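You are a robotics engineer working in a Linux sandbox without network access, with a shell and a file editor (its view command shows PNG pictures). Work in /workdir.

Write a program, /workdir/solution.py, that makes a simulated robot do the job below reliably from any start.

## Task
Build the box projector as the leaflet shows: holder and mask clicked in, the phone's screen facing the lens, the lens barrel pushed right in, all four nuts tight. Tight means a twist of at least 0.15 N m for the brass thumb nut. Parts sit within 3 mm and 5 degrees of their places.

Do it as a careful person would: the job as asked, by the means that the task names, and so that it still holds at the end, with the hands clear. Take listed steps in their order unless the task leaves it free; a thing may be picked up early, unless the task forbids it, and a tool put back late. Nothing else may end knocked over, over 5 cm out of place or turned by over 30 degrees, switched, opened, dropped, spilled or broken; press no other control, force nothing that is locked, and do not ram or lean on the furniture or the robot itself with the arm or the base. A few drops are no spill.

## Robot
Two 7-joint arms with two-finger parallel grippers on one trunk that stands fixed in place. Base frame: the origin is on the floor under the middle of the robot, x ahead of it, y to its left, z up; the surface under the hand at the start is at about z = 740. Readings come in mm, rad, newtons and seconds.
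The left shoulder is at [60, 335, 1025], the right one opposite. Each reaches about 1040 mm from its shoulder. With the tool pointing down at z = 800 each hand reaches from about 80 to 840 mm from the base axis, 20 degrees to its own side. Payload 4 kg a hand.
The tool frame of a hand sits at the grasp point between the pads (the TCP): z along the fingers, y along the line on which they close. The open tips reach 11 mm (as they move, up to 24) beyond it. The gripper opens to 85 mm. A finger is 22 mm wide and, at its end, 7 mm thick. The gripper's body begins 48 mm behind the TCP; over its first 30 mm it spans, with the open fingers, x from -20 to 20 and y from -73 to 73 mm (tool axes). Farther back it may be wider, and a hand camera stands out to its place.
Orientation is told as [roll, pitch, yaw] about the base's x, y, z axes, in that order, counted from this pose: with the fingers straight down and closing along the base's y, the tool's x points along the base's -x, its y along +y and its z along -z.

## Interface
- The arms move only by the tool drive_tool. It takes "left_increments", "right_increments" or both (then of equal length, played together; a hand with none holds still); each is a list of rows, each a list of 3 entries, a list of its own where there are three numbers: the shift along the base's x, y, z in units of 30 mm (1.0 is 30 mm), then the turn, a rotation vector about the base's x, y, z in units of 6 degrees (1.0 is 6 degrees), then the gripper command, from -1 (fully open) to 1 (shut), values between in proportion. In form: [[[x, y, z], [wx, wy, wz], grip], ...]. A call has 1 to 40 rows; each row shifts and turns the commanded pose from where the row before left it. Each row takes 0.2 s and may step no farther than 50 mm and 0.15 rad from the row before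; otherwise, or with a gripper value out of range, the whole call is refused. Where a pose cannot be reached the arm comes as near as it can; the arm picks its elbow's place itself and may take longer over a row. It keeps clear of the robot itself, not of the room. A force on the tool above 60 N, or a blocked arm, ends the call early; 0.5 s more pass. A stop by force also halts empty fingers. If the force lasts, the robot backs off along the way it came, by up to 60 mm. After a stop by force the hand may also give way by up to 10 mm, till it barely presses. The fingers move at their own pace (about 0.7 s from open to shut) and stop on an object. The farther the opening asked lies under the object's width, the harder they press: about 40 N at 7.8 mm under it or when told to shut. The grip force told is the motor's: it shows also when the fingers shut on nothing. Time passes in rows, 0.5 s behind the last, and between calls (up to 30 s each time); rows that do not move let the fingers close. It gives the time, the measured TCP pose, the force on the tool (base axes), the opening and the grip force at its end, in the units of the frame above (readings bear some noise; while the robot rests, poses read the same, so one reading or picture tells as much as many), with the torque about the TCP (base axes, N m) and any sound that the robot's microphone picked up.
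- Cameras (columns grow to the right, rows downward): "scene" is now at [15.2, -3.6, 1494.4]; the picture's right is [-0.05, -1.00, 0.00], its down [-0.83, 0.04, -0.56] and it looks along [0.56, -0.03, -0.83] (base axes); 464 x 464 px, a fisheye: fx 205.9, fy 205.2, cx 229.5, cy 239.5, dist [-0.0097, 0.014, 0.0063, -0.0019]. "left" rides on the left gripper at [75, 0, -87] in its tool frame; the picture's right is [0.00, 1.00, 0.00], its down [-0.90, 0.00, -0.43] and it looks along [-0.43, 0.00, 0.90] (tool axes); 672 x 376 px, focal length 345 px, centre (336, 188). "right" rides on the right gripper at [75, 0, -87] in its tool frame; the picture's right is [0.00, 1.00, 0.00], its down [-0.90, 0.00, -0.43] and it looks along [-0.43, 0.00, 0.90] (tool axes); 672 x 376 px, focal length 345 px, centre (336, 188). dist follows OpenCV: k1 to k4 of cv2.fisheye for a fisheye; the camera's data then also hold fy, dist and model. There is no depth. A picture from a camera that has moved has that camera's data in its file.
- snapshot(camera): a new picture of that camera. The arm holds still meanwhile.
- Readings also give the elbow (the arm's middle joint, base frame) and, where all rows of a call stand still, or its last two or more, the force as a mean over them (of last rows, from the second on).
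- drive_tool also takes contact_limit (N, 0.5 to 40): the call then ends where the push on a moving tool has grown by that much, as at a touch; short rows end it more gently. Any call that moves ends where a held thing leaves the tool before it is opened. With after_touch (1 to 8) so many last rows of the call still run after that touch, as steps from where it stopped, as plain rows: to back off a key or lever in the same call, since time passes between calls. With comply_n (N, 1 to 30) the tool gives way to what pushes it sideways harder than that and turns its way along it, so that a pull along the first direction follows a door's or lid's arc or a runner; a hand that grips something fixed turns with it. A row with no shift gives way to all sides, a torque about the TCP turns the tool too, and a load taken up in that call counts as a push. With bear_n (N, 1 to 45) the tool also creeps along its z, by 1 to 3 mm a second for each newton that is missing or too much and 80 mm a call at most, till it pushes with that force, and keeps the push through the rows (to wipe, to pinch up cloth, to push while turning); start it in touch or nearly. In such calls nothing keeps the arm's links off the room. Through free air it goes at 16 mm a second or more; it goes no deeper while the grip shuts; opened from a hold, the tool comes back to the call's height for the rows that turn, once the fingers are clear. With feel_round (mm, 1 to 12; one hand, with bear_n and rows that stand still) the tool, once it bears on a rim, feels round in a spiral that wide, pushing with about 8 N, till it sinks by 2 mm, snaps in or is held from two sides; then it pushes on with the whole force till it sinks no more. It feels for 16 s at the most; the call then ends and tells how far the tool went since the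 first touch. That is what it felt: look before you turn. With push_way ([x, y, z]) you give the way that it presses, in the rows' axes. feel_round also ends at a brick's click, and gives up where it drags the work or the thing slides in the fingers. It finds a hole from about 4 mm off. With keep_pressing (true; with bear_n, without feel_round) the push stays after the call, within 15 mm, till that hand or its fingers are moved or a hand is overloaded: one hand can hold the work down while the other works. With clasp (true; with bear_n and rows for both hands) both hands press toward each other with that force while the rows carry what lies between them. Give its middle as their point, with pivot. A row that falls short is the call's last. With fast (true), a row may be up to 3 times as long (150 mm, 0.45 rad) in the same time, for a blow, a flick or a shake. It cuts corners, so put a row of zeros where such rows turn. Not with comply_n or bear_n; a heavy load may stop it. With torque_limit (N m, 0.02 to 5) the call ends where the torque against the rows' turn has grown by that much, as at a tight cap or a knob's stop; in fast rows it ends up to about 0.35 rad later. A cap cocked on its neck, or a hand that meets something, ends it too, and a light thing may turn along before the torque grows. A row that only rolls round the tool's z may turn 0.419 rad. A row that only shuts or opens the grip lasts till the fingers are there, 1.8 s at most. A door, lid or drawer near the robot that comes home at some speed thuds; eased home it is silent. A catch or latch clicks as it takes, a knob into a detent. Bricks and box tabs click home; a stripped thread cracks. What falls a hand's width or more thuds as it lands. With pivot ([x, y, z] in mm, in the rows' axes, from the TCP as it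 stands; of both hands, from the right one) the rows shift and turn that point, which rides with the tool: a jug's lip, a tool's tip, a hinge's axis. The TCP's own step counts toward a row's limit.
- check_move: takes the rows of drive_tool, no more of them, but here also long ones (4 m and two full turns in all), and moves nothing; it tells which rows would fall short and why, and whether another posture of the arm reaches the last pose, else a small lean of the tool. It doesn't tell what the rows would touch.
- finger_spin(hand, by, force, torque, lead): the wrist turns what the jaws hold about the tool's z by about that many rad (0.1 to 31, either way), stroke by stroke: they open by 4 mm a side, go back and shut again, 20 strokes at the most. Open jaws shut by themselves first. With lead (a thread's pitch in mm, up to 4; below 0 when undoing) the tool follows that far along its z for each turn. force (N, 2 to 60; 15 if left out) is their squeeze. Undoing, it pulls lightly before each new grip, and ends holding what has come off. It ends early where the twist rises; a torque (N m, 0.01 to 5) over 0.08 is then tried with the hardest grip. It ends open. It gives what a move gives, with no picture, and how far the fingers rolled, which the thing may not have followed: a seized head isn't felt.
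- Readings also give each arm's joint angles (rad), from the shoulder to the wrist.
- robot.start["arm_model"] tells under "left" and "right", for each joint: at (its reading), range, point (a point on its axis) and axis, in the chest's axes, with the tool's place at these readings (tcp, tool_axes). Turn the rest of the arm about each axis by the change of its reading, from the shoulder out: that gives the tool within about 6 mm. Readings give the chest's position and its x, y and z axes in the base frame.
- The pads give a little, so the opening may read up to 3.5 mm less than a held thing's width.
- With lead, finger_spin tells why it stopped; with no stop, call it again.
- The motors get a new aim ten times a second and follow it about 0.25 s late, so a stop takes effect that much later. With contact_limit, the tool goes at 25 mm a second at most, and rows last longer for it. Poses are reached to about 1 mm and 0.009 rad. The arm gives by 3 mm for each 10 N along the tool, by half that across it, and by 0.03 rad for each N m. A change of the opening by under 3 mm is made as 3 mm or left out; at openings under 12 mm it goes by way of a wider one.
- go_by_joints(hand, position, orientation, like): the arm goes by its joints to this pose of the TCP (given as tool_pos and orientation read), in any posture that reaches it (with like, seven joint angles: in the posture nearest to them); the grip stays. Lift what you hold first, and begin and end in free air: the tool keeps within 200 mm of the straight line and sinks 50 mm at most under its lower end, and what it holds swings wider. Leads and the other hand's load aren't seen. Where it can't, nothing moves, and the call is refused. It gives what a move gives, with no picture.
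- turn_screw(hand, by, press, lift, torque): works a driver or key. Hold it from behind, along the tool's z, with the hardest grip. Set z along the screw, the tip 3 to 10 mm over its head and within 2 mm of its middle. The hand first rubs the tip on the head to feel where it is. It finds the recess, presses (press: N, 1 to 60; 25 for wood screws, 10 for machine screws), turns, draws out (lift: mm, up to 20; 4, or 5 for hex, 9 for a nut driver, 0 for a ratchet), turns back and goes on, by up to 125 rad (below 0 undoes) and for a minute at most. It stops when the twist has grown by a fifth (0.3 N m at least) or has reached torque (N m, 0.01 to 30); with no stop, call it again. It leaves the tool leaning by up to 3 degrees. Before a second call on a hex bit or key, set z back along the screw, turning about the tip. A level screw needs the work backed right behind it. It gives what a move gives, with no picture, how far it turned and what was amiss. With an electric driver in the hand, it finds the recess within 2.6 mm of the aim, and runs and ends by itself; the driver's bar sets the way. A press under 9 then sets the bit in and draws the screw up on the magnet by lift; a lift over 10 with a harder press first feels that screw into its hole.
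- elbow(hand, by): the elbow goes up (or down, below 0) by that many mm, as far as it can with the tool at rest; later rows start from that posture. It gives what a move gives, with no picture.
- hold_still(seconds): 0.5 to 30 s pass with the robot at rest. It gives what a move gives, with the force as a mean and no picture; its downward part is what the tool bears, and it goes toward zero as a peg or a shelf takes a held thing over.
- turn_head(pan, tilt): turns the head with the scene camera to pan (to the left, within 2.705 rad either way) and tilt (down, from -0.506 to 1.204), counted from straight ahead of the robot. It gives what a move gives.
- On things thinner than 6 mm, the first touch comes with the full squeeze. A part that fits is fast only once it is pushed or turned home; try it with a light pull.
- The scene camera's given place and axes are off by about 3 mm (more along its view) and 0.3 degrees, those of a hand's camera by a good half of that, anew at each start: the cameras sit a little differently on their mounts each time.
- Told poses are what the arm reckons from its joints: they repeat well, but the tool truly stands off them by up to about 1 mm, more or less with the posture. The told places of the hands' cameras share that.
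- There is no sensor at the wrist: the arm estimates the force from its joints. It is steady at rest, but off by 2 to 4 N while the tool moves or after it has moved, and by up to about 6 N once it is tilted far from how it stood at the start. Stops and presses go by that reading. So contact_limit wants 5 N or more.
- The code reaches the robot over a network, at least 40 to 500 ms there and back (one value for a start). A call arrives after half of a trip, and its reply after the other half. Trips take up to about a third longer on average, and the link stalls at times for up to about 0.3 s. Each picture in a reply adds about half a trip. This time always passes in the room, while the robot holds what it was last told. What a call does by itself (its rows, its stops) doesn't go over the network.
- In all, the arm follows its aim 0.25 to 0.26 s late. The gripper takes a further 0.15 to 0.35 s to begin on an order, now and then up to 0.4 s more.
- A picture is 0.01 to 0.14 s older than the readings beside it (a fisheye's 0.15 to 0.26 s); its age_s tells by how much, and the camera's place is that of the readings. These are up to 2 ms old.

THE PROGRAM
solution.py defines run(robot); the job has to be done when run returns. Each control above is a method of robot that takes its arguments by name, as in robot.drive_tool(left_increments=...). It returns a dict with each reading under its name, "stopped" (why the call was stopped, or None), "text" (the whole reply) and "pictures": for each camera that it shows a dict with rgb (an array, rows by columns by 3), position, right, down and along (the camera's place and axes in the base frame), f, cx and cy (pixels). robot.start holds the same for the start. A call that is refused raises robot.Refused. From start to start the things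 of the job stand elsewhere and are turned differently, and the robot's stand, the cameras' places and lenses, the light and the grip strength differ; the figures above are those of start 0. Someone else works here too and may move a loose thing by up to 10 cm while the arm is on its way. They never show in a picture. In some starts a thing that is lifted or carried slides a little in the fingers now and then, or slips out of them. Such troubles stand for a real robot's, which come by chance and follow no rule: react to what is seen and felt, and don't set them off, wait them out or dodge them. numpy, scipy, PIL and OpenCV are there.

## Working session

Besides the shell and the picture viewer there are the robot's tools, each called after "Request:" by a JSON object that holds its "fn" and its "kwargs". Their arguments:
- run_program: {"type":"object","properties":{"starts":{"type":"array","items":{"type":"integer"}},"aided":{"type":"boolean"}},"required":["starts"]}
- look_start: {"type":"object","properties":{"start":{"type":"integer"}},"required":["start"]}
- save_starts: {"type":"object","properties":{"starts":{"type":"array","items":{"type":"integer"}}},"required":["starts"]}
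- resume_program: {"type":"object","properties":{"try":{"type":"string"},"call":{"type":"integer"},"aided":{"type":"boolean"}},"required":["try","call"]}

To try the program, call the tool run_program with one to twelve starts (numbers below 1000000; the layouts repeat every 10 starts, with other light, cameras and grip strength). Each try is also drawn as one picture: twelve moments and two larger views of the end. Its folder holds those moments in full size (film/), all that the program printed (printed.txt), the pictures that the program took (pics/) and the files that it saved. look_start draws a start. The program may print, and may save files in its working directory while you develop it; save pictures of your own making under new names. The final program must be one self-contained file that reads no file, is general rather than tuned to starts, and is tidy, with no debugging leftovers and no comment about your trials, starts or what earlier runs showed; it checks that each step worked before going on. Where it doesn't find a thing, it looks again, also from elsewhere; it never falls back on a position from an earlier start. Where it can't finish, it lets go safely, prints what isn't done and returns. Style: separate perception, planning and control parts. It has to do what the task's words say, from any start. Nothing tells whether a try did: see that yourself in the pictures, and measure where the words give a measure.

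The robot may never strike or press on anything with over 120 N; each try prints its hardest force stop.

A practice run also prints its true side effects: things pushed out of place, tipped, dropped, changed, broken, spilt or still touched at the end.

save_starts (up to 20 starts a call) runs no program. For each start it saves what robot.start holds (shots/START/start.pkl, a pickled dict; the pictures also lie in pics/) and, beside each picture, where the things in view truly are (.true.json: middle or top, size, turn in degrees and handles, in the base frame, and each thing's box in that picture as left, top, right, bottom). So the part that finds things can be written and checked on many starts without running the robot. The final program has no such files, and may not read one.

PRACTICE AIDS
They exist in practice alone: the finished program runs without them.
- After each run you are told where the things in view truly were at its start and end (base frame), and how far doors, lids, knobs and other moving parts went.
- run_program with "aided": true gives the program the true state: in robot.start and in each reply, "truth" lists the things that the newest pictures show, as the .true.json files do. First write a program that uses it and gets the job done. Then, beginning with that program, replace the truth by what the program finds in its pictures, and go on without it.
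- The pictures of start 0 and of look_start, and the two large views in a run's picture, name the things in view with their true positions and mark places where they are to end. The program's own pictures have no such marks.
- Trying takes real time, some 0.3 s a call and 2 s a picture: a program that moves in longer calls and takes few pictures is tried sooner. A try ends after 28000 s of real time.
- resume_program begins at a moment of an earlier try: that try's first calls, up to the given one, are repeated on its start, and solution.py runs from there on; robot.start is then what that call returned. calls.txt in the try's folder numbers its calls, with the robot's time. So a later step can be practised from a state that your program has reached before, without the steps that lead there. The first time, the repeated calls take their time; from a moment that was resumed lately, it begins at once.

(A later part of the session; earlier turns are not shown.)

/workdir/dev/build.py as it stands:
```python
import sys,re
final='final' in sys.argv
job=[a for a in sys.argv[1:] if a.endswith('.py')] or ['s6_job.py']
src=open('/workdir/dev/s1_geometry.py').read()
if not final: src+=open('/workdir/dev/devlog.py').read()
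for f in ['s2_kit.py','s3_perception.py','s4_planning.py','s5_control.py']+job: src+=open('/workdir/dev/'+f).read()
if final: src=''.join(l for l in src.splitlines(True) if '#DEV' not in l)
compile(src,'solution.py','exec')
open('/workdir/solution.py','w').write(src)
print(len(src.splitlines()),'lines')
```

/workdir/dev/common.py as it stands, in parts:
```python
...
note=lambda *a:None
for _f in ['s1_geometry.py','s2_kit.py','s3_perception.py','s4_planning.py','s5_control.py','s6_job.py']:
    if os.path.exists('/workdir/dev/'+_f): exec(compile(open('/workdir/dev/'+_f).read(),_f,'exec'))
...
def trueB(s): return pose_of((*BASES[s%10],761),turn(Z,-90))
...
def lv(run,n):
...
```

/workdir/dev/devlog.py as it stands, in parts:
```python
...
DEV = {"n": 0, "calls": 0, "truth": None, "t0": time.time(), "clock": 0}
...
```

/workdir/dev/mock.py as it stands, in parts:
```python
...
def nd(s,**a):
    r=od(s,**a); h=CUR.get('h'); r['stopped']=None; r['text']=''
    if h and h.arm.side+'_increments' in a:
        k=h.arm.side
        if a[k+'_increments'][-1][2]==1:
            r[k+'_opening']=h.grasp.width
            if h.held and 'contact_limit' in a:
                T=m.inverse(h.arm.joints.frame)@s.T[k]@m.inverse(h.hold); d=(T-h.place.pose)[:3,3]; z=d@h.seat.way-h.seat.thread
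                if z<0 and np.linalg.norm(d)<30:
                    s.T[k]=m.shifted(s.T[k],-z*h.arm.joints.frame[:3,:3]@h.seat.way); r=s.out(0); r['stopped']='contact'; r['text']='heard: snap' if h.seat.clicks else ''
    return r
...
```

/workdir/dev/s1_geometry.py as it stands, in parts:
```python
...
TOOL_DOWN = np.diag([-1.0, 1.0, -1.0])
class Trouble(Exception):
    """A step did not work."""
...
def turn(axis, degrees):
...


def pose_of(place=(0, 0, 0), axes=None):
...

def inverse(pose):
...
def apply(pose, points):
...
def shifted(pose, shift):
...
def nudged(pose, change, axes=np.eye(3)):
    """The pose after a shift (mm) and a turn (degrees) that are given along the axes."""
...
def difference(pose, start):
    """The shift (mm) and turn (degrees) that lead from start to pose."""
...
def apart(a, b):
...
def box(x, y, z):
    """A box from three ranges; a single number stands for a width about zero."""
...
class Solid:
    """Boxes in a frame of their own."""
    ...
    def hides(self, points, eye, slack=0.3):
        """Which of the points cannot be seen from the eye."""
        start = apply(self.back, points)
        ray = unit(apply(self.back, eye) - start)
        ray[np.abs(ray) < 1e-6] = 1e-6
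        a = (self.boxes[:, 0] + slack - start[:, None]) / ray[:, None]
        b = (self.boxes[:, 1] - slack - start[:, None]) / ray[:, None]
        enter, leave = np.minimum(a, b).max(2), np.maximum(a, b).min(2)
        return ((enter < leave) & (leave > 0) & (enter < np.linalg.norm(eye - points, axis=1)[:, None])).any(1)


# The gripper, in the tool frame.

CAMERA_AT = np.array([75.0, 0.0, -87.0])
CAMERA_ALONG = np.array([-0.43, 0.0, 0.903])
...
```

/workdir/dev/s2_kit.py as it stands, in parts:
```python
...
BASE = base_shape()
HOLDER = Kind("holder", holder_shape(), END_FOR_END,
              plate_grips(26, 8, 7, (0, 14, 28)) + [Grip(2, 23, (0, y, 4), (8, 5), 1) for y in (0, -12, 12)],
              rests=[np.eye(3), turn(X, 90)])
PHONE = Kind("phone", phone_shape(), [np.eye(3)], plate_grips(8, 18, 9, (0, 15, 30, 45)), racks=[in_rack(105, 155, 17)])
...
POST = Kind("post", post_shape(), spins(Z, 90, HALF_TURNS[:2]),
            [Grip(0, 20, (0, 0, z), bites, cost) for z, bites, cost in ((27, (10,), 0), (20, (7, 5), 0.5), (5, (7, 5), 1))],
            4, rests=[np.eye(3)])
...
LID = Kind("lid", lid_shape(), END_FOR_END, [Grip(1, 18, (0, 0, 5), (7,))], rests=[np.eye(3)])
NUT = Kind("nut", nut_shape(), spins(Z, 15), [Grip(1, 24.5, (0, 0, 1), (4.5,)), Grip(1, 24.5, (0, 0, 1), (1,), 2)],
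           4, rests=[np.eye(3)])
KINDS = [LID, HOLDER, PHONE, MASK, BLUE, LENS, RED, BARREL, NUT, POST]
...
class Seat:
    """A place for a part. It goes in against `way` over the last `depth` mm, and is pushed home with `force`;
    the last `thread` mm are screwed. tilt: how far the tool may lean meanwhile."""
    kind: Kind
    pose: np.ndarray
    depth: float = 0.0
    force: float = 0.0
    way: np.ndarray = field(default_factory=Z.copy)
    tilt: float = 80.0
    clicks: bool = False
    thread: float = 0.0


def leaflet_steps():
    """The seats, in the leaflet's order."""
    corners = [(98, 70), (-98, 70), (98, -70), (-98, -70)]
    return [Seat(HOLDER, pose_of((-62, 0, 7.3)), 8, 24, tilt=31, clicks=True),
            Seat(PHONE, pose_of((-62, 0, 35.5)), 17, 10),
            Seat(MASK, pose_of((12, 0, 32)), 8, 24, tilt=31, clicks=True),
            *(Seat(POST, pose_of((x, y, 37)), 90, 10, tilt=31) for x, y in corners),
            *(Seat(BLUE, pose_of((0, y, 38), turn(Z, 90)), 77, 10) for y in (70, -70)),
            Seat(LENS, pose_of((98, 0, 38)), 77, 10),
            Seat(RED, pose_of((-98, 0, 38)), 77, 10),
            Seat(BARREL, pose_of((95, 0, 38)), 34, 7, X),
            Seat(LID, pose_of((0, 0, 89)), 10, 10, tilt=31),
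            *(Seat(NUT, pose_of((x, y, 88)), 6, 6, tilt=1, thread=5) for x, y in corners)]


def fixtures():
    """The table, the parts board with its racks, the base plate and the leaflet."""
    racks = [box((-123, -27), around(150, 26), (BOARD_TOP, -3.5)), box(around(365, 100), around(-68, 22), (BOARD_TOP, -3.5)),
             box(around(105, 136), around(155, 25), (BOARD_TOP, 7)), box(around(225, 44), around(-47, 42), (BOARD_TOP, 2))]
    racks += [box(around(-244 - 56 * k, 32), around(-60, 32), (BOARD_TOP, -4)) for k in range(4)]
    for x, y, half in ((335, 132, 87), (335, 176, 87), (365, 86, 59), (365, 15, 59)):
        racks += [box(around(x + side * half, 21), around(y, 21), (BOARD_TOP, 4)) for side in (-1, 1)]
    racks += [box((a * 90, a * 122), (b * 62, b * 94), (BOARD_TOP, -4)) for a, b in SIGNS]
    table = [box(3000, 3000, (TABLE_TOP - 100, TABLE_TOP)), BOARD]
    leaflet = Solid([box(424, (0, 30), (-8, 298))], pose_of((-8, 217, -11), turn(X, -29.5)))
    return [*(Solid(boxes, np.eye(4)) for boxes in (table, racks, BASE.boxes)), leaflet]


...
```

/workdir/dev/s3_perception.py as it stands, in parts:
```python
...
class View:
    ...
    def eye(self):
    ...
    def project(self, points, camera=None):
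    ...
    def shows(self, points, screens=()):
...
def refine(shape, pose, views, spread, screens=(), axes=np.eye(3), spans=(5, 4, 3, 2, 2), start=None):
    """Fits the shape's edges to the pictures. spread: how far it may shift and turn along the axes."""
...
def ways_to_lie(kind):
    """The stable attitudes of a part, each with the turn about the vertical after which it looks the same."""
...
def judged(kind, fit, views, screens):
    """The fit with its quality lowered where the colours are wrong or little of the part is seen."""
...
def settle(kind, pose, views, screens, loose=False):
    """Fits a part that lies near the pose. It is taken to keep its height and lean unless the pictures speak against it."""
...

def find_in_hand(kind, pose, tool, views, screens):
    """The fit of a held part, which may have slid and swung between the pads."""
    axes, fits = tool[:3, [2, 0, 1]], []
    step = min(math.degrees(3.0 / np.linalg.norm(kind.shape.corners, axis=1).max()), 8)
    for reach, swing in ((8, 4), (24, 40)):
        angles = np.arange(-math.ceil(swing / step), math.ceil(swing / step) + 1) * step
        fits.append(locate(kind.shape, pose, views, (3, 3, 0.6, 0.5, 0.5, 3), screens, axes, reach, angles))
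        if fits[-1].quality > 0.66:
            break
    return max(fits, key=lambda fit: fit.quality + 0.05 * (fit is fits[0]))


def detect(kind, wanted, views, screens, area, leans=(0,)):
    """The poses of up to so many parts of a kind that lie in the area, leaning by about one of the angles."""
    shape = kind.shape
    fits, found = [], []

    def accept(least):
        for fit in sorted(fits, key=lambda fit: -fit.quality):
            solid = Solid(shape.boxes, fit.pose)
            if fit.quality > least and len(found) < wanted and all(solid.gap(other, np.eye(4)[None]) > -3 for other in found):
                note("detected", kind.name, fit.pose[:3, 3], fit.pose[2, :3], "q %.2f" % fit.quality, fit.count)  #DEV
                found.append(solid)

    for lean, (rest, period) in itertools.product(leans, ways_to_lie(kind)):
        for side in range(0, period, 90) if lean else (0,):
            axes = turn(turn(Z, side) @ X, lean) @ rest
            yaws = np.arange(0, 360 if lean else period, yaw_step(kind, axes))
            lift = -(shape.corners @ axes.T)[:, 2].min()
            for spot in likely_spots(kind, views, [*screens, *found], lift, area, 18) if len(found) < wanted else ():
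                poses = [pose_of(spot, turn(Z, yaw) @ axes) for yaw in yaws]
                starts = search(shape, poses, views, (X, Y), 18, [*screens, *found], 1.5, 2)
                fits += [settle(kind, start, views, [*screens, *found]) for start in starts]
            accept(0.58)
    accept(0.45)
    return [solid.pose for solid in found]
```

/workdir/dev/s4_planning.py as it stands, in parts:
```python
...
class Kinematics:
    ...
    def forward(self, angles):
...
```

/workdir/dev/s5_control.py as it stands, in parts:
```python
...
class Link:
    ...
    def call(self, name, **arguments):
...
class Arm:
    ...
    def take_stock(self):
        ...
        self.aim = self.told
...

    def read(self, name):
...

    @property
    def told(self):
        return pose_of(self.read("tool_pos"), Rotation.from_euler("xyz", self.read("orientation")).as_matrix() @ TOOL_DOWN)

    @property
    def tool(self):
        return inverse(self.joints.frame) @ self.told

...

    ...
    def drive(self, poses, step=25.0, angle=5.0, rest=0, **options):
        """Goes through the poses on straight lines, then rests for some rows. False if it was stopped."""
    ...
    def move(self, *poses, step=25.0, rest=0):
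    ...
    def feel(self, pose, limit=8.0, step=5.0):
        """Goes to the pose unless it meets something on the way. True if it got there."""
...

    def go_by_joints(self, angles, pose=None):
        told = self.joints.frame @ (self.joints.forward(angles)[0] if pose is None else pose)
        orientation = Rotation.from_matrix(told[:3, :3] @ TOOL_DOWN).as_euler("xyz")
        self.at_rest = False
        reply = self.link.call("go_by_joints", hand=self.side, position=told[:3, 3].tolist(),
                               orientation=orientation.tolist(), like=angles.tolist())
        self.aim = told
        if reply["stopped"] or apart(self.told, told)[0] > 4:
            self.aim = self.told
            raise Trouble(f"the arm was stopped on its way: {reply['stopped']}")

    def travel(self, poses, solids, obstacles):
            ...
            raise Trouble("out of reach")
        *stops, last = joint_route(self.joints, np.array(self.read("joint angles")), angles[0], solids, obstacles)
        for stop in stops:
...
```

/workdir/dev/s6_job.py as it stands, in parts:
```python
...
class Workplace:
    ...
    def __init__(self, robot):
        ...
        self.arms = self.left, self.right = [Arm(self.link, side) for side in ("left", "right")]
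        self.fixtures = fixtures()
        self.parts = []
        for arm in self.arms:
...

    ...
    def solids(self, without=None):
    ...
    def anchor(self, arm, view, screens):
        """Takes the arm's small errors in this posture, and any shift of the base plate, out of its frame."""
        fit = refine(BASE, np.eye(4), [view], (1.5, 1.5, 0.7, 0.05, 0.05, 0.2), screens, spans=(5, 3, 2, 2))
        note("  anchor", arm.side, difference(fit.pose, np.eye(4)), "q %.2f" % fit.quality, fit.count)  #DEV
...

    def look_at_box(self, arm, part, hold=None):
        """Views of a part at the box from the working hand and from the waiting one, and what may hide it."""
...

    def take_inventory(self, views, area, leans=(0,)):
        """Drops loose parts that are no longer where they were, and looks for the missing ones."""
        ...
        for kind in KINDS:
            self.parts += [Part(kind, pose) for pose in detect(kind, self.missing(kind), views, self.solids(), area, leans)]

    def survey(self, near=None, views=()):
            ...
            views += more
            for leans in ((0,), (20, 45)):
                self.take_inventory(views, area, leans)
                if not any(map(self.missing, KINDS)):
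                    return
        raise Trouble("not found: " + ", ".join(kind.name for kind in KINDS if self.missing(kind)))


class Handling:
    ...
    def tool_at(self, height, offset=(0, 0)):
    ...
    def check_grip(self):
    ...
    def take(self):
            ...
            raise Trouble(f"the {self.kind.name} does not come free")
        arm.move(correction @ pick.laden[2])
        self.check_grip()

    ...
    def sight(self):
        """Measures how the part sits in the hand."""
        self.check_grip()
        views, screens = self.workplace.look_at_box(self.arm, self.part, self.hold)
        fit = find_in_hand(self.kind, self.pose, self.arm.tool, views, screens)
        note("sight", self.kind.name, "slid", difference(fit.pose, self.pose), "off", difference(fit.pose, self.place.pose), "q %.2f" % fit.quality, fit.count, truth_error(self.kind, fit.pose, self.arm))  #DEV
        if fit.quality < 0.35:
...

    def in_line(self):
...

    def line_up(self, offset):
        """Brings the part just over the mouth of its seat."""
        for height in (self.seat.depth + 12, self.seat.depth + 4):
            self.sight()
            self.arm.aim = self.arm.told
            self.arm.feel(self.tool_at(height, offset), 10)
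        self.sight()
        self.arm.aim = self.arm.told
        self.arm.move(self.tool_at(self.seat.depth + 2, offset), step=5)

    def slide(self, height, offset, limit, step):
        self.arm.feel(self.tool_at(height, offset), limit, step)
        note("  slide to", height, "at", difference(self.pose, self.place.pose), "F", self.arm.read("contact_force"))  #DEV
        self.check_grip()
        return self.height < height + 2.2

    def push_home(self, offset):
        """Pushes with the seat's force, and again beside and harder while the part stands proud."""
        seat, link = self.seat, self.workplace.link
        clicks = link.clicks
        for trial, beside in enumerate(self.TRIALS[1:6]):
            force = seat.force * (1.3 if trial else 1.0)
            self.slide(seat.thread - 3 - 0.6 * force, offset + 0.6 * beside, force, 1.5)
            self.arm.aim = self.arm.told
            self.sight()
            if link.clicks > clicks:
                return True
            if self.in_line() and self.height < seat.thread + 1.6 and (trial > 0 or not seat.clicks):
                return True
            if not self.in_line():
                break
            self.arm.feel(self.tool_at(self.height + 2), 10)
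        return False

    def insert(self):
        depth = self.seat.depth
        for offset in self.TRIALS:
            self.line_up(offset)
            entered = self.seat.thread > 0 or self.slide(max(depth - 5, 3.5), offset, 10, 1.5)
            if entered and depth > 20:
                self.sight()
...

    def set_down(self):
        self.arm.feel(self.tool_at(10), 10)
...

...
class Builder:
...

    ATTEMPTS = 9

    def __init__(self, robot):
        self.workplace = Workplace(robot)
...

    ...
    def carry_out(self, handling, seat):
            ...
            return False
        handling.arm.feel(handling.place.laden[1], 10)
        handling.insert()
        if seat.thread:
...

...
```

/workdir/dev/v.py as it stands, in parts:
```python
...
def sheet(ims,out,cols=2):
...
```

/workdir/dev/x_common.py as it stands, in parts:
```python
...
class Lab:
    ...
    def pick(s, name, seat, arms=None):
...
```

```bash
cd /workdir/dev; mkdir -p old; cp s*.py old/; python - <<'E'
import re
def sub(f,a,b,n=1):
    s=open(f).read(); assert a in s,(f,a); open(f,'w').write(s.replace(a,b,n))
# kit
sub('s2_kit.py','''    """A place for a part. It goes in against `way` over the last `depth` mm, and is pushed home with `force`;
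    the last `thread` mm are screwed. tilt: how far the tool may lean meanwhile."""''','''    """A place for a part. It goes in against `way` over the last `depth` mm, and is pushed home with `force`.
    The last `snap` mm end in a click, the last `thread` mm are screwed. tilt: how far the tool may lean meanwhile."""''')
sub('s2_kit.py','    clicks: bool = False\n','    snap: float = 0.0\n')
sub('s2_kit.py','8, 24, tilt=31, clicks=True),\n            Seat(PHONE','8, 24, tilt=31, snap=7),\n            Seat(PHONE')
sub('s2_kit.py','8, 24, tilt=31, clicks=True)','8, 24, tilt=31, snap=1)')
# perception
sub('s3_perception.py','(3, 3, 0.6, 0.5, 0.5, 3)','(3, 3, 0.6, 0.3, 0.3, 3)')
sub('s3_perception.py','def detect(kind, wanted, views, screens, area, leans=(0,)):\n    """The poses of up to so many parts of a kind that lie in the area, leaning by about one of the angles."""','def detect(kind, wanted, views, screens, area):\n    """The poses of up to so many parts of a kind that lie in the area."""')
sub('s3_perception.py','itertools.product(leans, ways_to_lie(kind))','itertools.product((0, 20, 45), ways_to_lie(kind))')
# control
sub('s5_control.py','''    def go_by_joints(self, angles, pose=None):
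        told = self.joints.frame @ (self.joints.forward(angles)[0] if pose is None else pose)
        orientation = Rotation.from_matrix(told[:3, :3] @ TOOL_DOWN).as_euler("xyz")
        self.at_rest = False
        reply = self.link.call("go_by_joints", hand=self.side, position=told[:3, 3].tolist(),
                               orientation=orientation.tolist(), like=angles.tolist())
        self.aim = told
        if reply["stopped"] or apart(self.told, told)[0] > 4:
            self.aim = self.told
            raise Trouble(f"the arm was stopped on its way: {reply['stopped']}")
''','''    def go_by_joints(self, angles, pose=None, halvings=2):
        """Where the robot refuses the move, it is made in halves, and at last by rows along the same path."""
        pose = self.joints.forward(angles)[0] if pose is None else pose
        told = self.joints.frame @ pose
        orientation = Rotation.from_matrix(told[:3, :3] @ TOOL_DOWN).as_euler("xyz")
        self.at_rest = False
        try:
            reply = self.link.call("go_by_joints", hand=self.side, position=told[:3, 3].tolist(),
                                   orientation=orientation.tolist(), like=angles.tolist())
        except Trouble as trouble:
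            note("REFUSED", trouble, self.angles, angles)  #DEV
            if halvings == 0:
                return self.move(*self.joints.forward(np.linspace(self.angles, angles, 8))[1:-1], pose)
            self.go_by_joints((self.angles + angles) / 2, None, halvings - 1)
            return self.go_by_joints(angles, pose, halvings - 1)
        self.aim = told
        if reply["stopped"] or apart(self.told, told)[0] > 4:
            self.aim = self.told
            raise Trouble(f"the arm was stopped on its way: {reply['stopped']}")
''')
sub('s5_control.py','np.array(self.read("joint angles")), angles[0]','self.angles, angles[0]')
sub('s5_control.py','''    @property
    def opening(self):''','''    @property
    def angles(self):
        return np.array(self.read("joint angles"))

    @property
    def opening(self):''')
# job
f='s6_job.py'
sub(f,'''        fit = refine(BASE, np.eye(4), [view], (1.5''','''        screens = [solid for solid in screens if solid is not self.base]
        fit = refine(BASE, np.eye(4), [view], (1.5''')
sub(f,'''        self.fixtures = fixtures()
''','''        self.base = Solid(BASE.boxes, np.eye(4))
        self.fixtures = [self.base, *fixtures()]
''')
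sub('s2_kit.py','(table, racks, BASE.boxes)','(table, racks)')
sub('s2_kit.py','"""The table, the parts board with its racks, the base plate and the leaflet."""','"""The table, the parts board with its racks, and the leaflet."""')
sub(f,'def take_inventory(self, views, area, leans=(0,)):','def take_inventory(self, views, area):')
sub(f,'self.solids(), area, leans)]','self.solids(), area)]')
sub(f,'''            for leans in ((0,), (20, 45)):
                self.take_inventory(views, area, leans)
                if not any(map(self.missing, KINDS)):
                    return
''','''            self.take_inventory(views, area)
            if not any(map(self.missing, KINDS)):
                return
''')
sub(f,'''        arm.move(correction @ pick.laden[2])
''','''        arm.drive([correction @ pick.laden[2]])
''')
sub(f,'''        views, screens = self.workplace.look_at_box(self.arm, self.part, self.hold)
        fit = find_in_hand(self.kind, self.pose, self.arm.tool, views, screens)
''','''        self.hold = between_pads(self.hold, self.grasp.hold)
        views, screens = self.workplace.look_at_box(self.arm, self.part, self.hold)
        fit = find_in_hand(self.kind, self.pose, self.arm.tool, views, screens)
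''')
sub('s3_perception.py','def find_in_hand(','''def between_pads(hold, planned):
    """The hold without those changes from the planned one that flat pads do not allow."""
    slip = difference(inverse(hold) @ planned, np.eye(4))
    return planned @ inverse(nudged(np.eye(4), slip * (1, 0, 1, 0, 1, 0)))


def find_in_hand(''')
s=open(f).read()
a=s.index('    def line_up(self, offset):'); b=s.index('    def set_down(self):')
s=s[:a]+'''    def line_up(self, offset):
        """Brings the part just over the mouth of its seat."""
        for _ in range(4):
            self.sight()
            shift, angle = apart(self.arm.tool, self.tool_at(self.seat.depth + 5, offset))
            self.arm.aim = self.arm.told
            if shift < 3 and angle < 1:
                break
            self.arm.feel(self.tool_at(self.seat.depth + 5, offset), 10)
        self.arm.move(self.tool_at(self.seat.depth + 2, offset), step=5)

    def slide(self, height, offset, limit, step):
        self.arm.feel(self.tool_at(height, offset), limit, step)
        note("  slide to", height, "at", difference(self.pose, self.place.pose), "F", self.arm.read("contact_force"))  #DEV
        self.check_grip()
        return self.height < height + 2.2

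    def enter(self, offset):
        """Slides the part in for as long as it should go freely."""
        seat = self.seat
        if seat.depth - seat.snap - seat.thread < 5:
            return True
        if not self.slide(seat.depth - 5, offset, 10, 1.5):
            return False
        if seat.depth < 20:
            return True
        self.sight()
        return self.in_line() and self.height < seat.depth - 2 and self.slide(7, offset, 10, 5)

    def push_home(self, offset):
        """Pushes with the seat's force, and again beside and harder while the part stands proud."""
        seat, link = self.seat, self.workplace.link
        clicks = link.clicks
        for trial, beside in enumerate(self.TRIALS[1:6]):
            force = seat.force * (1.3 if trial else 1.0)
            self.slide(seat.thread - 3 - 0.6 * force, offset + 0.6 * beside, force, 1.5)
            if link.clicks > clicks and self.height < 2.5:
                return True
            self.sight()
            if not self.in_line() or self.height > seat.depth - 1 + seat.thread:
                break
            if self.height < seat.thread + 1.6 and (trial > 0 or not seat.snap or link.clicks > clicks):
                return True
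            self.arm.feel(self.tool_at(self.height + 2), 10)
        return False

    def insert(self):
        for offset in self.TRIALS:
            self.line_up(offset)
            if self.enter(offset) and self.push_home(offset):
                return
            note("RETRY")  #DEV
            if not self.arm.feel(shifted(self.arm.tool, max(self.seat.depth + 7 - self.height, 4) * self.seat.way), 15):
                raise Trouble(f"the {self.kind.name} is stuck")
        raise Trouble(f"the {self.kind.name} does not go in")

'''+s[b:]
s=s.replace('''        handling.arm.feel(handling.place.laden[1], 10)
''','''        if seat.way @ Z < 0.5:
            handling.arm.feel(handling.place.laden[1], 10)
''')
s=s.replace('    ATTEMPTS = 9\n','    ATTEMPTS = 9\n    ATTEMPTS = 3  #DEV\n')
open(f,'w').write(s)
E
sed -i 's/s.clicks/s.snap/; s/h.seat.clicks/h.seat.snap/' mock.py; python build.py && python mock.py 0 | tail -3
cat > t_d.py <<'E'
from common import *
import common,time,sys
common.note=lambda *a:print(*a)
for run in sys.argv[1:]:
    vs=[lv(run,n) for n in range(11,21)]; w=vs[-1].wood
    fx=[Solid(BASE.boxes,np.eye(4)),*fixtures()]
    for k in (LID,HOLDER,NUT,POST):
        t0=time.time(); out=detect(k,k.count,vs,fx,box((-620, 620), (-380, 215), 0)); fx+=[Solid(k.shape.boxes,p) for p in out]; print(time.time()-t0)
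E
python t_d.py 014_start104 014_start105
```

```text
1844 lines
The projector is built.
dry run ok 711 calls 1190 s
detected lid [-322.43  101.81   -0.16] [-0.  0.  1.] q 0.86 1263
26.626924753189087
detected holder [-35.99 181.2    2.41] [0. 0. 1.] q 0.85 864
24.5020854473114
detected nut [-213.45  -35.22   -5.1 ] [-0. -0.  1.] q 0.87 410
detected nut [-168.21  134.12   -6.1 ] [0. 0. 1.] q 0.83 328
detected nut [-168.3    41.84   -5.73] [-0. -0.  1.] q 0.77 562
detected nut [-206.87 -108.97  -11.15] [-0.07  0.02  1.  ] q 0.64 307
2.3074185848236084
detected post [-442.72 -145.71   19.45] [0. 0. 1.] q 0.76 465
detected post [-342.98 -119.16   18.98] [-0. -0.  1.] q 0.76 640
detected post [-211.25 -231.14   18.26] [-0. -0.  1.] q 0.74 414
detected post [-323.59 -157.41  -11.  ] [-0.  1. -0.] q 0.90 454
82.23035740852356
detected lid [-322.13  101.62   -0.06] [ 0. -0.  1.] q 0.74 1318
52.637465476989746
detected holder [-148.04  171.28    3.61] [-0.08  0.01  1.  ] q 0.79 1015
28.35747194290161
detected nut [-180.45  -35.02   -5.45] [ 0. -0.  1.] q 0.77 462
detected nut [-168.12   42.04   -5.22] [ 0. -0.  1.] q 0.65 560
detected nut [-167.92   97.94   -5.38] [ 0. -0.  1.] q 0.62 333
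detected nut [-219.3  -110.44  -12.26] [0.05 0.02 1.  ] q 0.59 305
2.2247161865234375
detected post [-267.45   -7.94   27.07] [0. 0. 1.] q 0.79 674
detected post [-419.31 -137.02   18.89] [-0.  0.  1.] q 0.79 457
detected post [-356.58  -60.07   27.13] [ 0. -0.  1.] q 0.76 849
detected post [-322.69 -147.32   18.52] [-0.  0.  1.] q 0.75 558
22.549211502075195
```

```bash
cd /workdir/dev; cat > t_x.py <<'E'
from common import *
ims=[]
for run,s,c in (('014_start104',4,(-206.8,-109,-9)),('014_start105',5,(-219.3,-110,-10))):
    seen=set()
    for n in range(11,21):
        v=lv(run,n)
        for t in v.truth or []:
            p=apply(inverse(trueB(s)),t['centre'])
            if 'nut' in t['name'] and np.linalg.norm(p-c)<15 and tuple(p) not in seen: seen.add(tuple(p)); print(run,p,t['yaw'],t['tilt'])
        if v.shows(np.array([c],float))[0] and len(ims)<(6 if s==4 else 12):
            u=v.project(np.array(c,float)); M=np.array([[5,0,110-5*u[0]],[0,5,110-5*u[1]]]); ims.append(cv2.warpAffine(v.rgb[...,::-1].copy(),M,(220,220),flags=cv2.INTER_CUBIC))
sheet(ims,'v.png',6)
E
python t_x.py
```

```text
014_start104 [-206. -108.  -10.] 116.0 49
014_start105 [-219. -109.  -10.] 158.0 41
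```

View /workdir/pics/v.png

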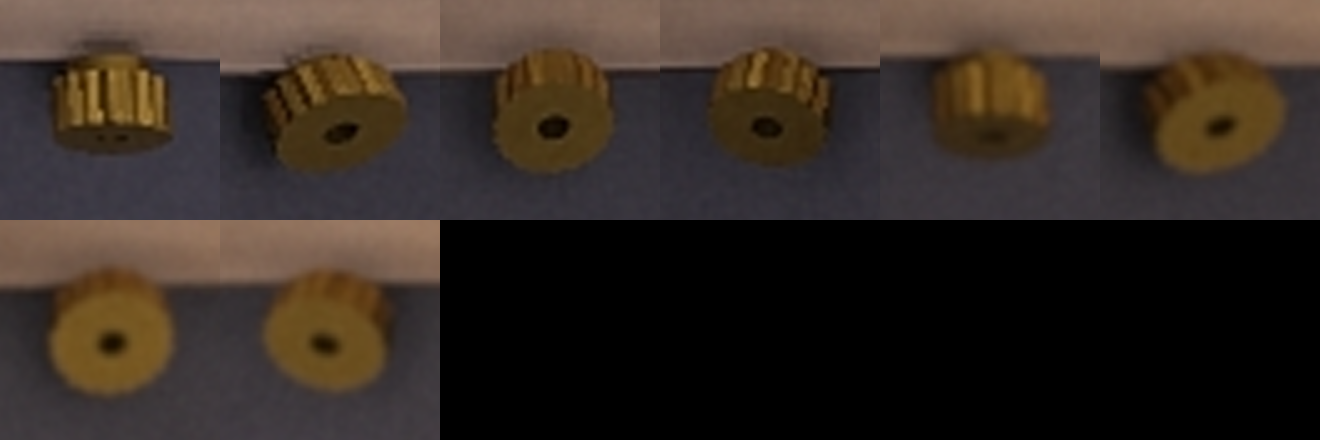

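```bash
cd /workdir/dev; cat > t_x.py <<'E'
from common import *
import time
fx=[Solid(BASE.boxes,np.eye(4)),*fixtures()]
for run,c in (('014_start104',(-206.8,-109,-11)),('014_start105',(-219.3,-110,-12))):
    vs=[lv(run,n) for n in range(0,21)]
    vs=vs[11:]
    t0=time.time(); res=[]
    for lean in (0,15,30,45,60,135):
        for side in range(0,360,45) if lean else (0,):
            f=judged(NUT,refine(NUT.shape,pose_of(c,turn(turn(Z,side)@X,lean)),vs,(3,3,3,6,6,5),fx),vs,fx); res.append((f.quality,lean,side,f.pose[:3,3],f.pose[:3,2],f.count))
    for r in sorted(res,key=lambda r:-r[0])[:6]: print('%.2f'%r[0],*r[1:])
    print(time.time()-t0)
E
python t_x.py
cat > t_x2.py <<'E'
from common import *
import cProfile,pstats
vs=[lv('014_start104',n) for n in range(11,21)]
fx=[Solid(BASE.boxes,np.eye(4)),*fixtures()]
cProfile.run('detect(POST,4,vs,fx,box((-620, 620), (-380, 215), 0))','/tmp/p'); pstats.Stats('/tmp/p').sort_stats('cumtime').print_stats(14)
E
python t_x2.py | tail -22 | cut -c1-130
```

```text
0.84 45 0 [-206.72 -107.92  -10.02] [-0.   -0.77  0.64] 335
0.84 60 0 [-206.72 -107.91  -10.03] [-0.01 -0.77  0.64] 335
0.83 30 0 [-206.72 -107.94  -10.05] [-0.   -0.76  0.65] 335
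0.73 135 180 [-206.79 -110.22   -8.23] [ 0.01  0.77 -0.63] 327
0.65 15 45 [-206.96 -108.84  -11.69] [ 0.11 -0.02  0.99] 305
0.62 15 0 [-206.71 -108.65  -12.55] [-0.06 -0.08  0.99] 303
3.80240797996521
0.78 45 0 [-219.26 -108.92  -11.27] [-0.04 -0.67  0.74] 335
0.77 60 0 [-219.26 -108.9   -11.27] [-0.05 -0.67  0.74] 335
0.77 30 0 [-219.26 -108.93  -11.3 ] [-0.04 -0.67  0.74] 335
0.69 135 180 [-219.41 -110.91   -8.92] [ 0.05  0.65 -0.76] 332
0.61 15 180 [-219.1  -110.58  -12.59] [-0.13  0.28  0.95] 325
0.61 30 225 [-218.83 -110.64  -12.23] [-0.2   0.29  0.93] 323
3.500293016433716
         9613592 function calls in 65.785 seconds

   Ordered by: cumulative time
   List reduced from 243 to 14 due to restriction <14>

   ncalls  tottime  percall  cumtime  percall filename:lineno(function)
        1    0.000    0.000   65.791   65.791 {built-in method builtins.exec}
        1    0.000    0.000   65.790   65.790 <string>:1(<module>)
        1    0.010    0.010   65.790   65.790 s3_perception.py:363(detect)
       94   12.047    0.128   36.629    0.390 s3_perception.py:213(search)
    22791    0.815    0.000   33.372    0.001 s3_perception.py:96(visible_edges)
    27511    1.013    0.000   29.192    0.001 s3_perception.py:76(shows)
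      188    0.007    0.000   28.008    0.149 s3_perception.py:317(settle)
    92435    8.955    0.000   26.850    0.000 s1_geometry.py:213(hides)
      376    0.087    0.000   25.560    0.068 s3_perception.py:172(refine)
    15030    0.125    0.000   20.250    0.001 s3_perception.py:140(match_edges)
   976970   17.030    0.000   17.030    0.000 {method 'reduce' of 'numpy.ufunc' objects}
   153142    0.121    0.000    6.887    0.000 {method 'max' of 'numpy.ndarray' objects}
   148104    0.112    0.000    6.696    0.000 {method 'min' of 'numpy.ndarray' objects}
```

```bash
cd /workdir/dev; cat > ed.py <<'E'
def sub(f,a,b,n=1):
    s=open('/workdir/dev/'+f).read(); assert a in s,(f,a); open('/workdir/dev/'+f,'w').write(s.replace(a,b,n))
def cut(f,start,end,new):
    s=open('/workdir/dev/'+f).read(); a=s.index(start); b=s.index(end,a) if end else len(s); open('/workdir/dev/'+f,'w').write(s[:a]+new+s[b:])
E
python - <<'E'
from ed import *
cut('s1_geometry.py','        start = apply(self.back, points)\n','\n\n# The gripper','''        eye = apply(self.back, eye)
        rays = np.ascontiguousarray((apply(self.back, points) - eye).T)
        rays[np.abs(rays) < 1e-6] = 1e-6
        a = (self.boxes[:, 0] + slack - eye).T[:, :, None] / rays[:, None]
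        b = (self.boxes[:, 1] - slack - eye).T[:, :, None] / rays[:, None]
        enter, leave = np.minimum(a, b).max(0), np.maximum(a, b).min(0)
        return ((enter < leave) & (leave > 0) & (enter < 1)).any(0)
''')
sub('s3_perception.py','''for other in found):
''','''for other in found):
                if fit.quality < 0.72:
                    fit = settle(kind, fit.pose, views, [*screens, *found], loose=True)
                    solid = Solid(shape.boxes, fit.pose)
''')
E
python t_d.py 014_start104 014_start105 | cut -c1-100; python build.py
```

```text
detected lid [-322.43  101.81   -0.16] [-0.  0.  1.] q 0.86 1263
21.255030155181885
detected holder [-35.99 181.2    2.41] [0. 0. 1.] q 0.85 864
16.925238847732544
detected nut [-213.45  -35.22   -5.1 ] [-0. -0.  1.] q 0.87 410
detected nut [-168.21  134.12   -6.1 ] [0. 0. 1.] q 0.83 328
detected nut [-168.3    41.84   -5.73] [-0. -0.  1.] q 0.77 562
detected nut [-206.72 -107.94  -10.05] [0.01 0.76 0.65] q 0.83 335
2.8708882331848145
detected post [-442.72 -145.71   19.45] [0. 0. 1.] q 0.76 465
detected post [-342.98 -119.16   18.98] [-0. -0.  1.] q 0.76 640
detected post [-211.25 -231.14   18.26] [-0. -0.  1.] q 0.74 414
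detected post [-323.59 -157.41  -11.  ] [-0.  1. -0.] q 0.90 454
44.40194892883301
detected lid [-322.13  101.62   -0.06] [ 0. -0.  1.] q 0.74 1318
23.402101755142212
detected holder [-148.04  171.28    3.61] [-0.08  0.01  1.  ] q 0.79 1015
14.626626014709473
detected nut [-180.45  -35.02   -5.45] [ 0. -0.  1.] q 0.77 462
detected nut [-168.13   42.03   -5.25] [ 0.01 -0.    1.  ] q 0.65 560
detected nut [-167.88   97.91   -5.52] [ 0. -0.  1.] q 0.64 333
detected nut [-219.24 -108.93  -11.27] [0.03 0.67 0.74] q 0.78 336
5.267238616943359
detected post [-267.45   -7.94   27.07] [0. 0. 1.] q 0.79 674
detected post [-419.31 -137.02   18.89] [-0.  0.  1.] q 0.79 457
detected post [-356.58  -60.07   27.13] [ 0. -0.  1.] q 0.76 849
detected post [-322.69 -147.32   18.52] [-0.  0.  1.] q 0.75 558
11.373556137084961
1847 lines
```

Request:
{"fn": "run_program", "kwargs": {"starts": [103,104], "aided": true}}

```text
start 103: the program ran to its end; ended at 2171 s after 839 calls; force stops 0; side effects: pj nut2 on the floor; picture: runs/015_start103/film.png
truly, at the start (base frame, mm): white phone middle [765.0, 0.0, 778.0], turned 180.0 degrees; grooved corner post middle [550.0, 517.0, 789.0], turned -90.0 degrees; grooved corner post middle [491.0, 502.0, 780.0], turned 16.0 degrees; grooved corner post middle [481.0, 423.0, 780.0], turned -157.0 degrees; grooved corner post middle [388.0, 170.0, 780.0], turned -162.0 degrees; long blue panel middle [786.0, -230.0, 787.0], turned -90.0 degrees; long blue panel middle [742.0, -230.0, 787.0], turned -90.0 degrees; plain red panel middle [696.0, -260.0, 787.0], turned -90.0 degrees; red lens panel middle [625.0, -260.0, 787.0], turned -90.0 degrees; lens barrel middle [561.0, -120.0, 782.0], turned -90.0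 degrees; projector lid middle [714.0, 505.0, 761.0], turned 52.0 degrees; teal phone holder middle [760.0, 180.0, 765.0], turned 0.0 degrees; black light mask middle [542.0, -260.0, 790.0], turned 0.0 degrees; brass thumb nut middle [427.0, 301.0, 747.0], turned 139.0 degrees; brass thumb nut middle [591.0, 283.0, 756.0], turned -147.0 degrees; brass thumb nut middle [652.0, 273.0, 756.0], turned -90.0 degrees
truly, at the end (base frame, mm): grooved corner post middle [680.0, 7.0, 798.0], turned -90.0 degrees; grooved corner post middle [681.0, 203.0, 798.0], turned -90.0 degrees; grooved corner post middle [540.0, 203.0, 798.0], turned -179.0 degrees; grooved corner post middle [540.0, 7.0, 798.0], turned -180.0 degrees; long blue panel middle [540.0, 105.0, 799.0], turned -90.0 degrees; plain red panel middle [611.0, 203.0, 799.0], turned 180.0 degrees; red lens panel middle [610.0, 7.0, 799.0], turned 180.0 degrees; lens barrel middle [610.0, 9.0, 798.0], turned 0.0 degrees; projector lid middle [610.0, 104.0, 850.0], turned -90.0 degrees; brass thumb nut middle [680.0, 7.0, 849.0], turned 53.0 degrees; brass thumb nut middle [680.0, 203.0, 849.0], turned -174.0 degrees; brass thumb nut middle [540.0, 7.0, 849.0], turned 104.0 degrees; projector base middle [610.0, 105.0, 798.0], turned -90.0 degrees; projector parts board middle [660.0, 105.0, 754.0], turned -90.0 degrees
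Trying again: the nut is off its rod.
Trying again: the nut is no longer in its place.
Trying again: not found: nut.
Stopped: the nut could not be fitted. Not done: nut.

start 104: the program ran to its end; ended at 631 s after 271 calls; force stops 0; side effects: none; picture: runs/015_start104/film.png
truly, at the start (base frame, mm): white phone middle [715.0, -50.0, 778.0], turned 179.0 degrees; grooved corner post middle [414.0, 498.0, 780.0], turned -14.0 degrees; grooved corner post middle [402.0, 378.0, 750.0], turned 103.0 degrees; grooved corner post middle [441.0, 398.0, 780.0], turned -78.0 degrees; grooved corner post middle [329.0, 266.0, 780.0], turned 111.0 degrees; long blue panel middle [736.0, -280.0, 787.0], turned -90.0 degrees; long blue panel middle [692.0, -280.0, 787.0], turned -90.0 degrees; plain red panel middle [646.0, -310.0, 787.0], turned -90.0 degrees; red lens panel middle [575.0, -310.0, 787.0], turned -90.0 degrees; lens barrel middle [511.0, -170.0, 782.0], turned -90.0 degrees; projector lid middle [662.0, 377.0, 761.0], turned -90.0 degrees; teal phone holder middle [741.0, 91.0, 764.0], turned 1.0 degrees; black light mask middle [492.0, -310.0, 790.0], turned 0.0 degrees; brass thumb nut middle [452.0, 261.0, 751.0], turned 116.0 degrees; brass thumb nut middle [525.0, 268.0, 756.0], turned -23.0 degrees; brass thumb nut middle [602.0, 223.0, 756.0], turned -90.0 degrees
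truly, at the end (base frame, mm): white phone middle [561.0, 117.0, 797.0], turned -91.0 degrees; grooved corner post middle [631.0, -43.0, 798.0], turned 0.0 degrees; grooved corner post middle [402.0, 378.0, 750.0], turned 103.0 degrees; grooved corner post middle [630.0, 153.0, 798.0], turned 180.0 degrees; grooved corner post middle [329.0, 266.0, 780.0], turned 111.0 degrees; long blue panel middle [736.0, -280.0, 787.0], turned -90.0 degrees; long blue panel middle [692.0, -280.0, 787.0], turned -90.0 degrees; plain red panel middle [646.0, -310.0, 787.0], turned -90.0 degrees; red lens panel middle [575.0, -310.0, 787.0], turned -90.0 degrees; lens barrel middle [511.0, -170.0, 782.0], turned -90.0 degrees; projector lid middle [662.0, 377.0, 761.0], turned -90.0 degrees; teal phone holder middle [561.0, 117.0, 768.0], turned 90.0 degrees; black light mask middle [560.0, 43.0, 793.0], turned -90.0 degrees; brass thumb nut middle [452.0, 262.0, 751.0], turned 117.0 degrees; brass thumb nut middle [525.0, 268.0, 756.0], turned -23.0 degrees; brass thumb nut middle [602.0, 223.0, 756.0], turned -90.0 degrees
Trying again: no free way for the arm.
Trying again: no free way for the arm.
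Trying again: no free way for the arm.
Stopped: the post could not be fitted. Not done: post, post, blue panel, blue panel, lens panel, plain red panel, lens barrel, lid, nut, nut, nut, nut.
```

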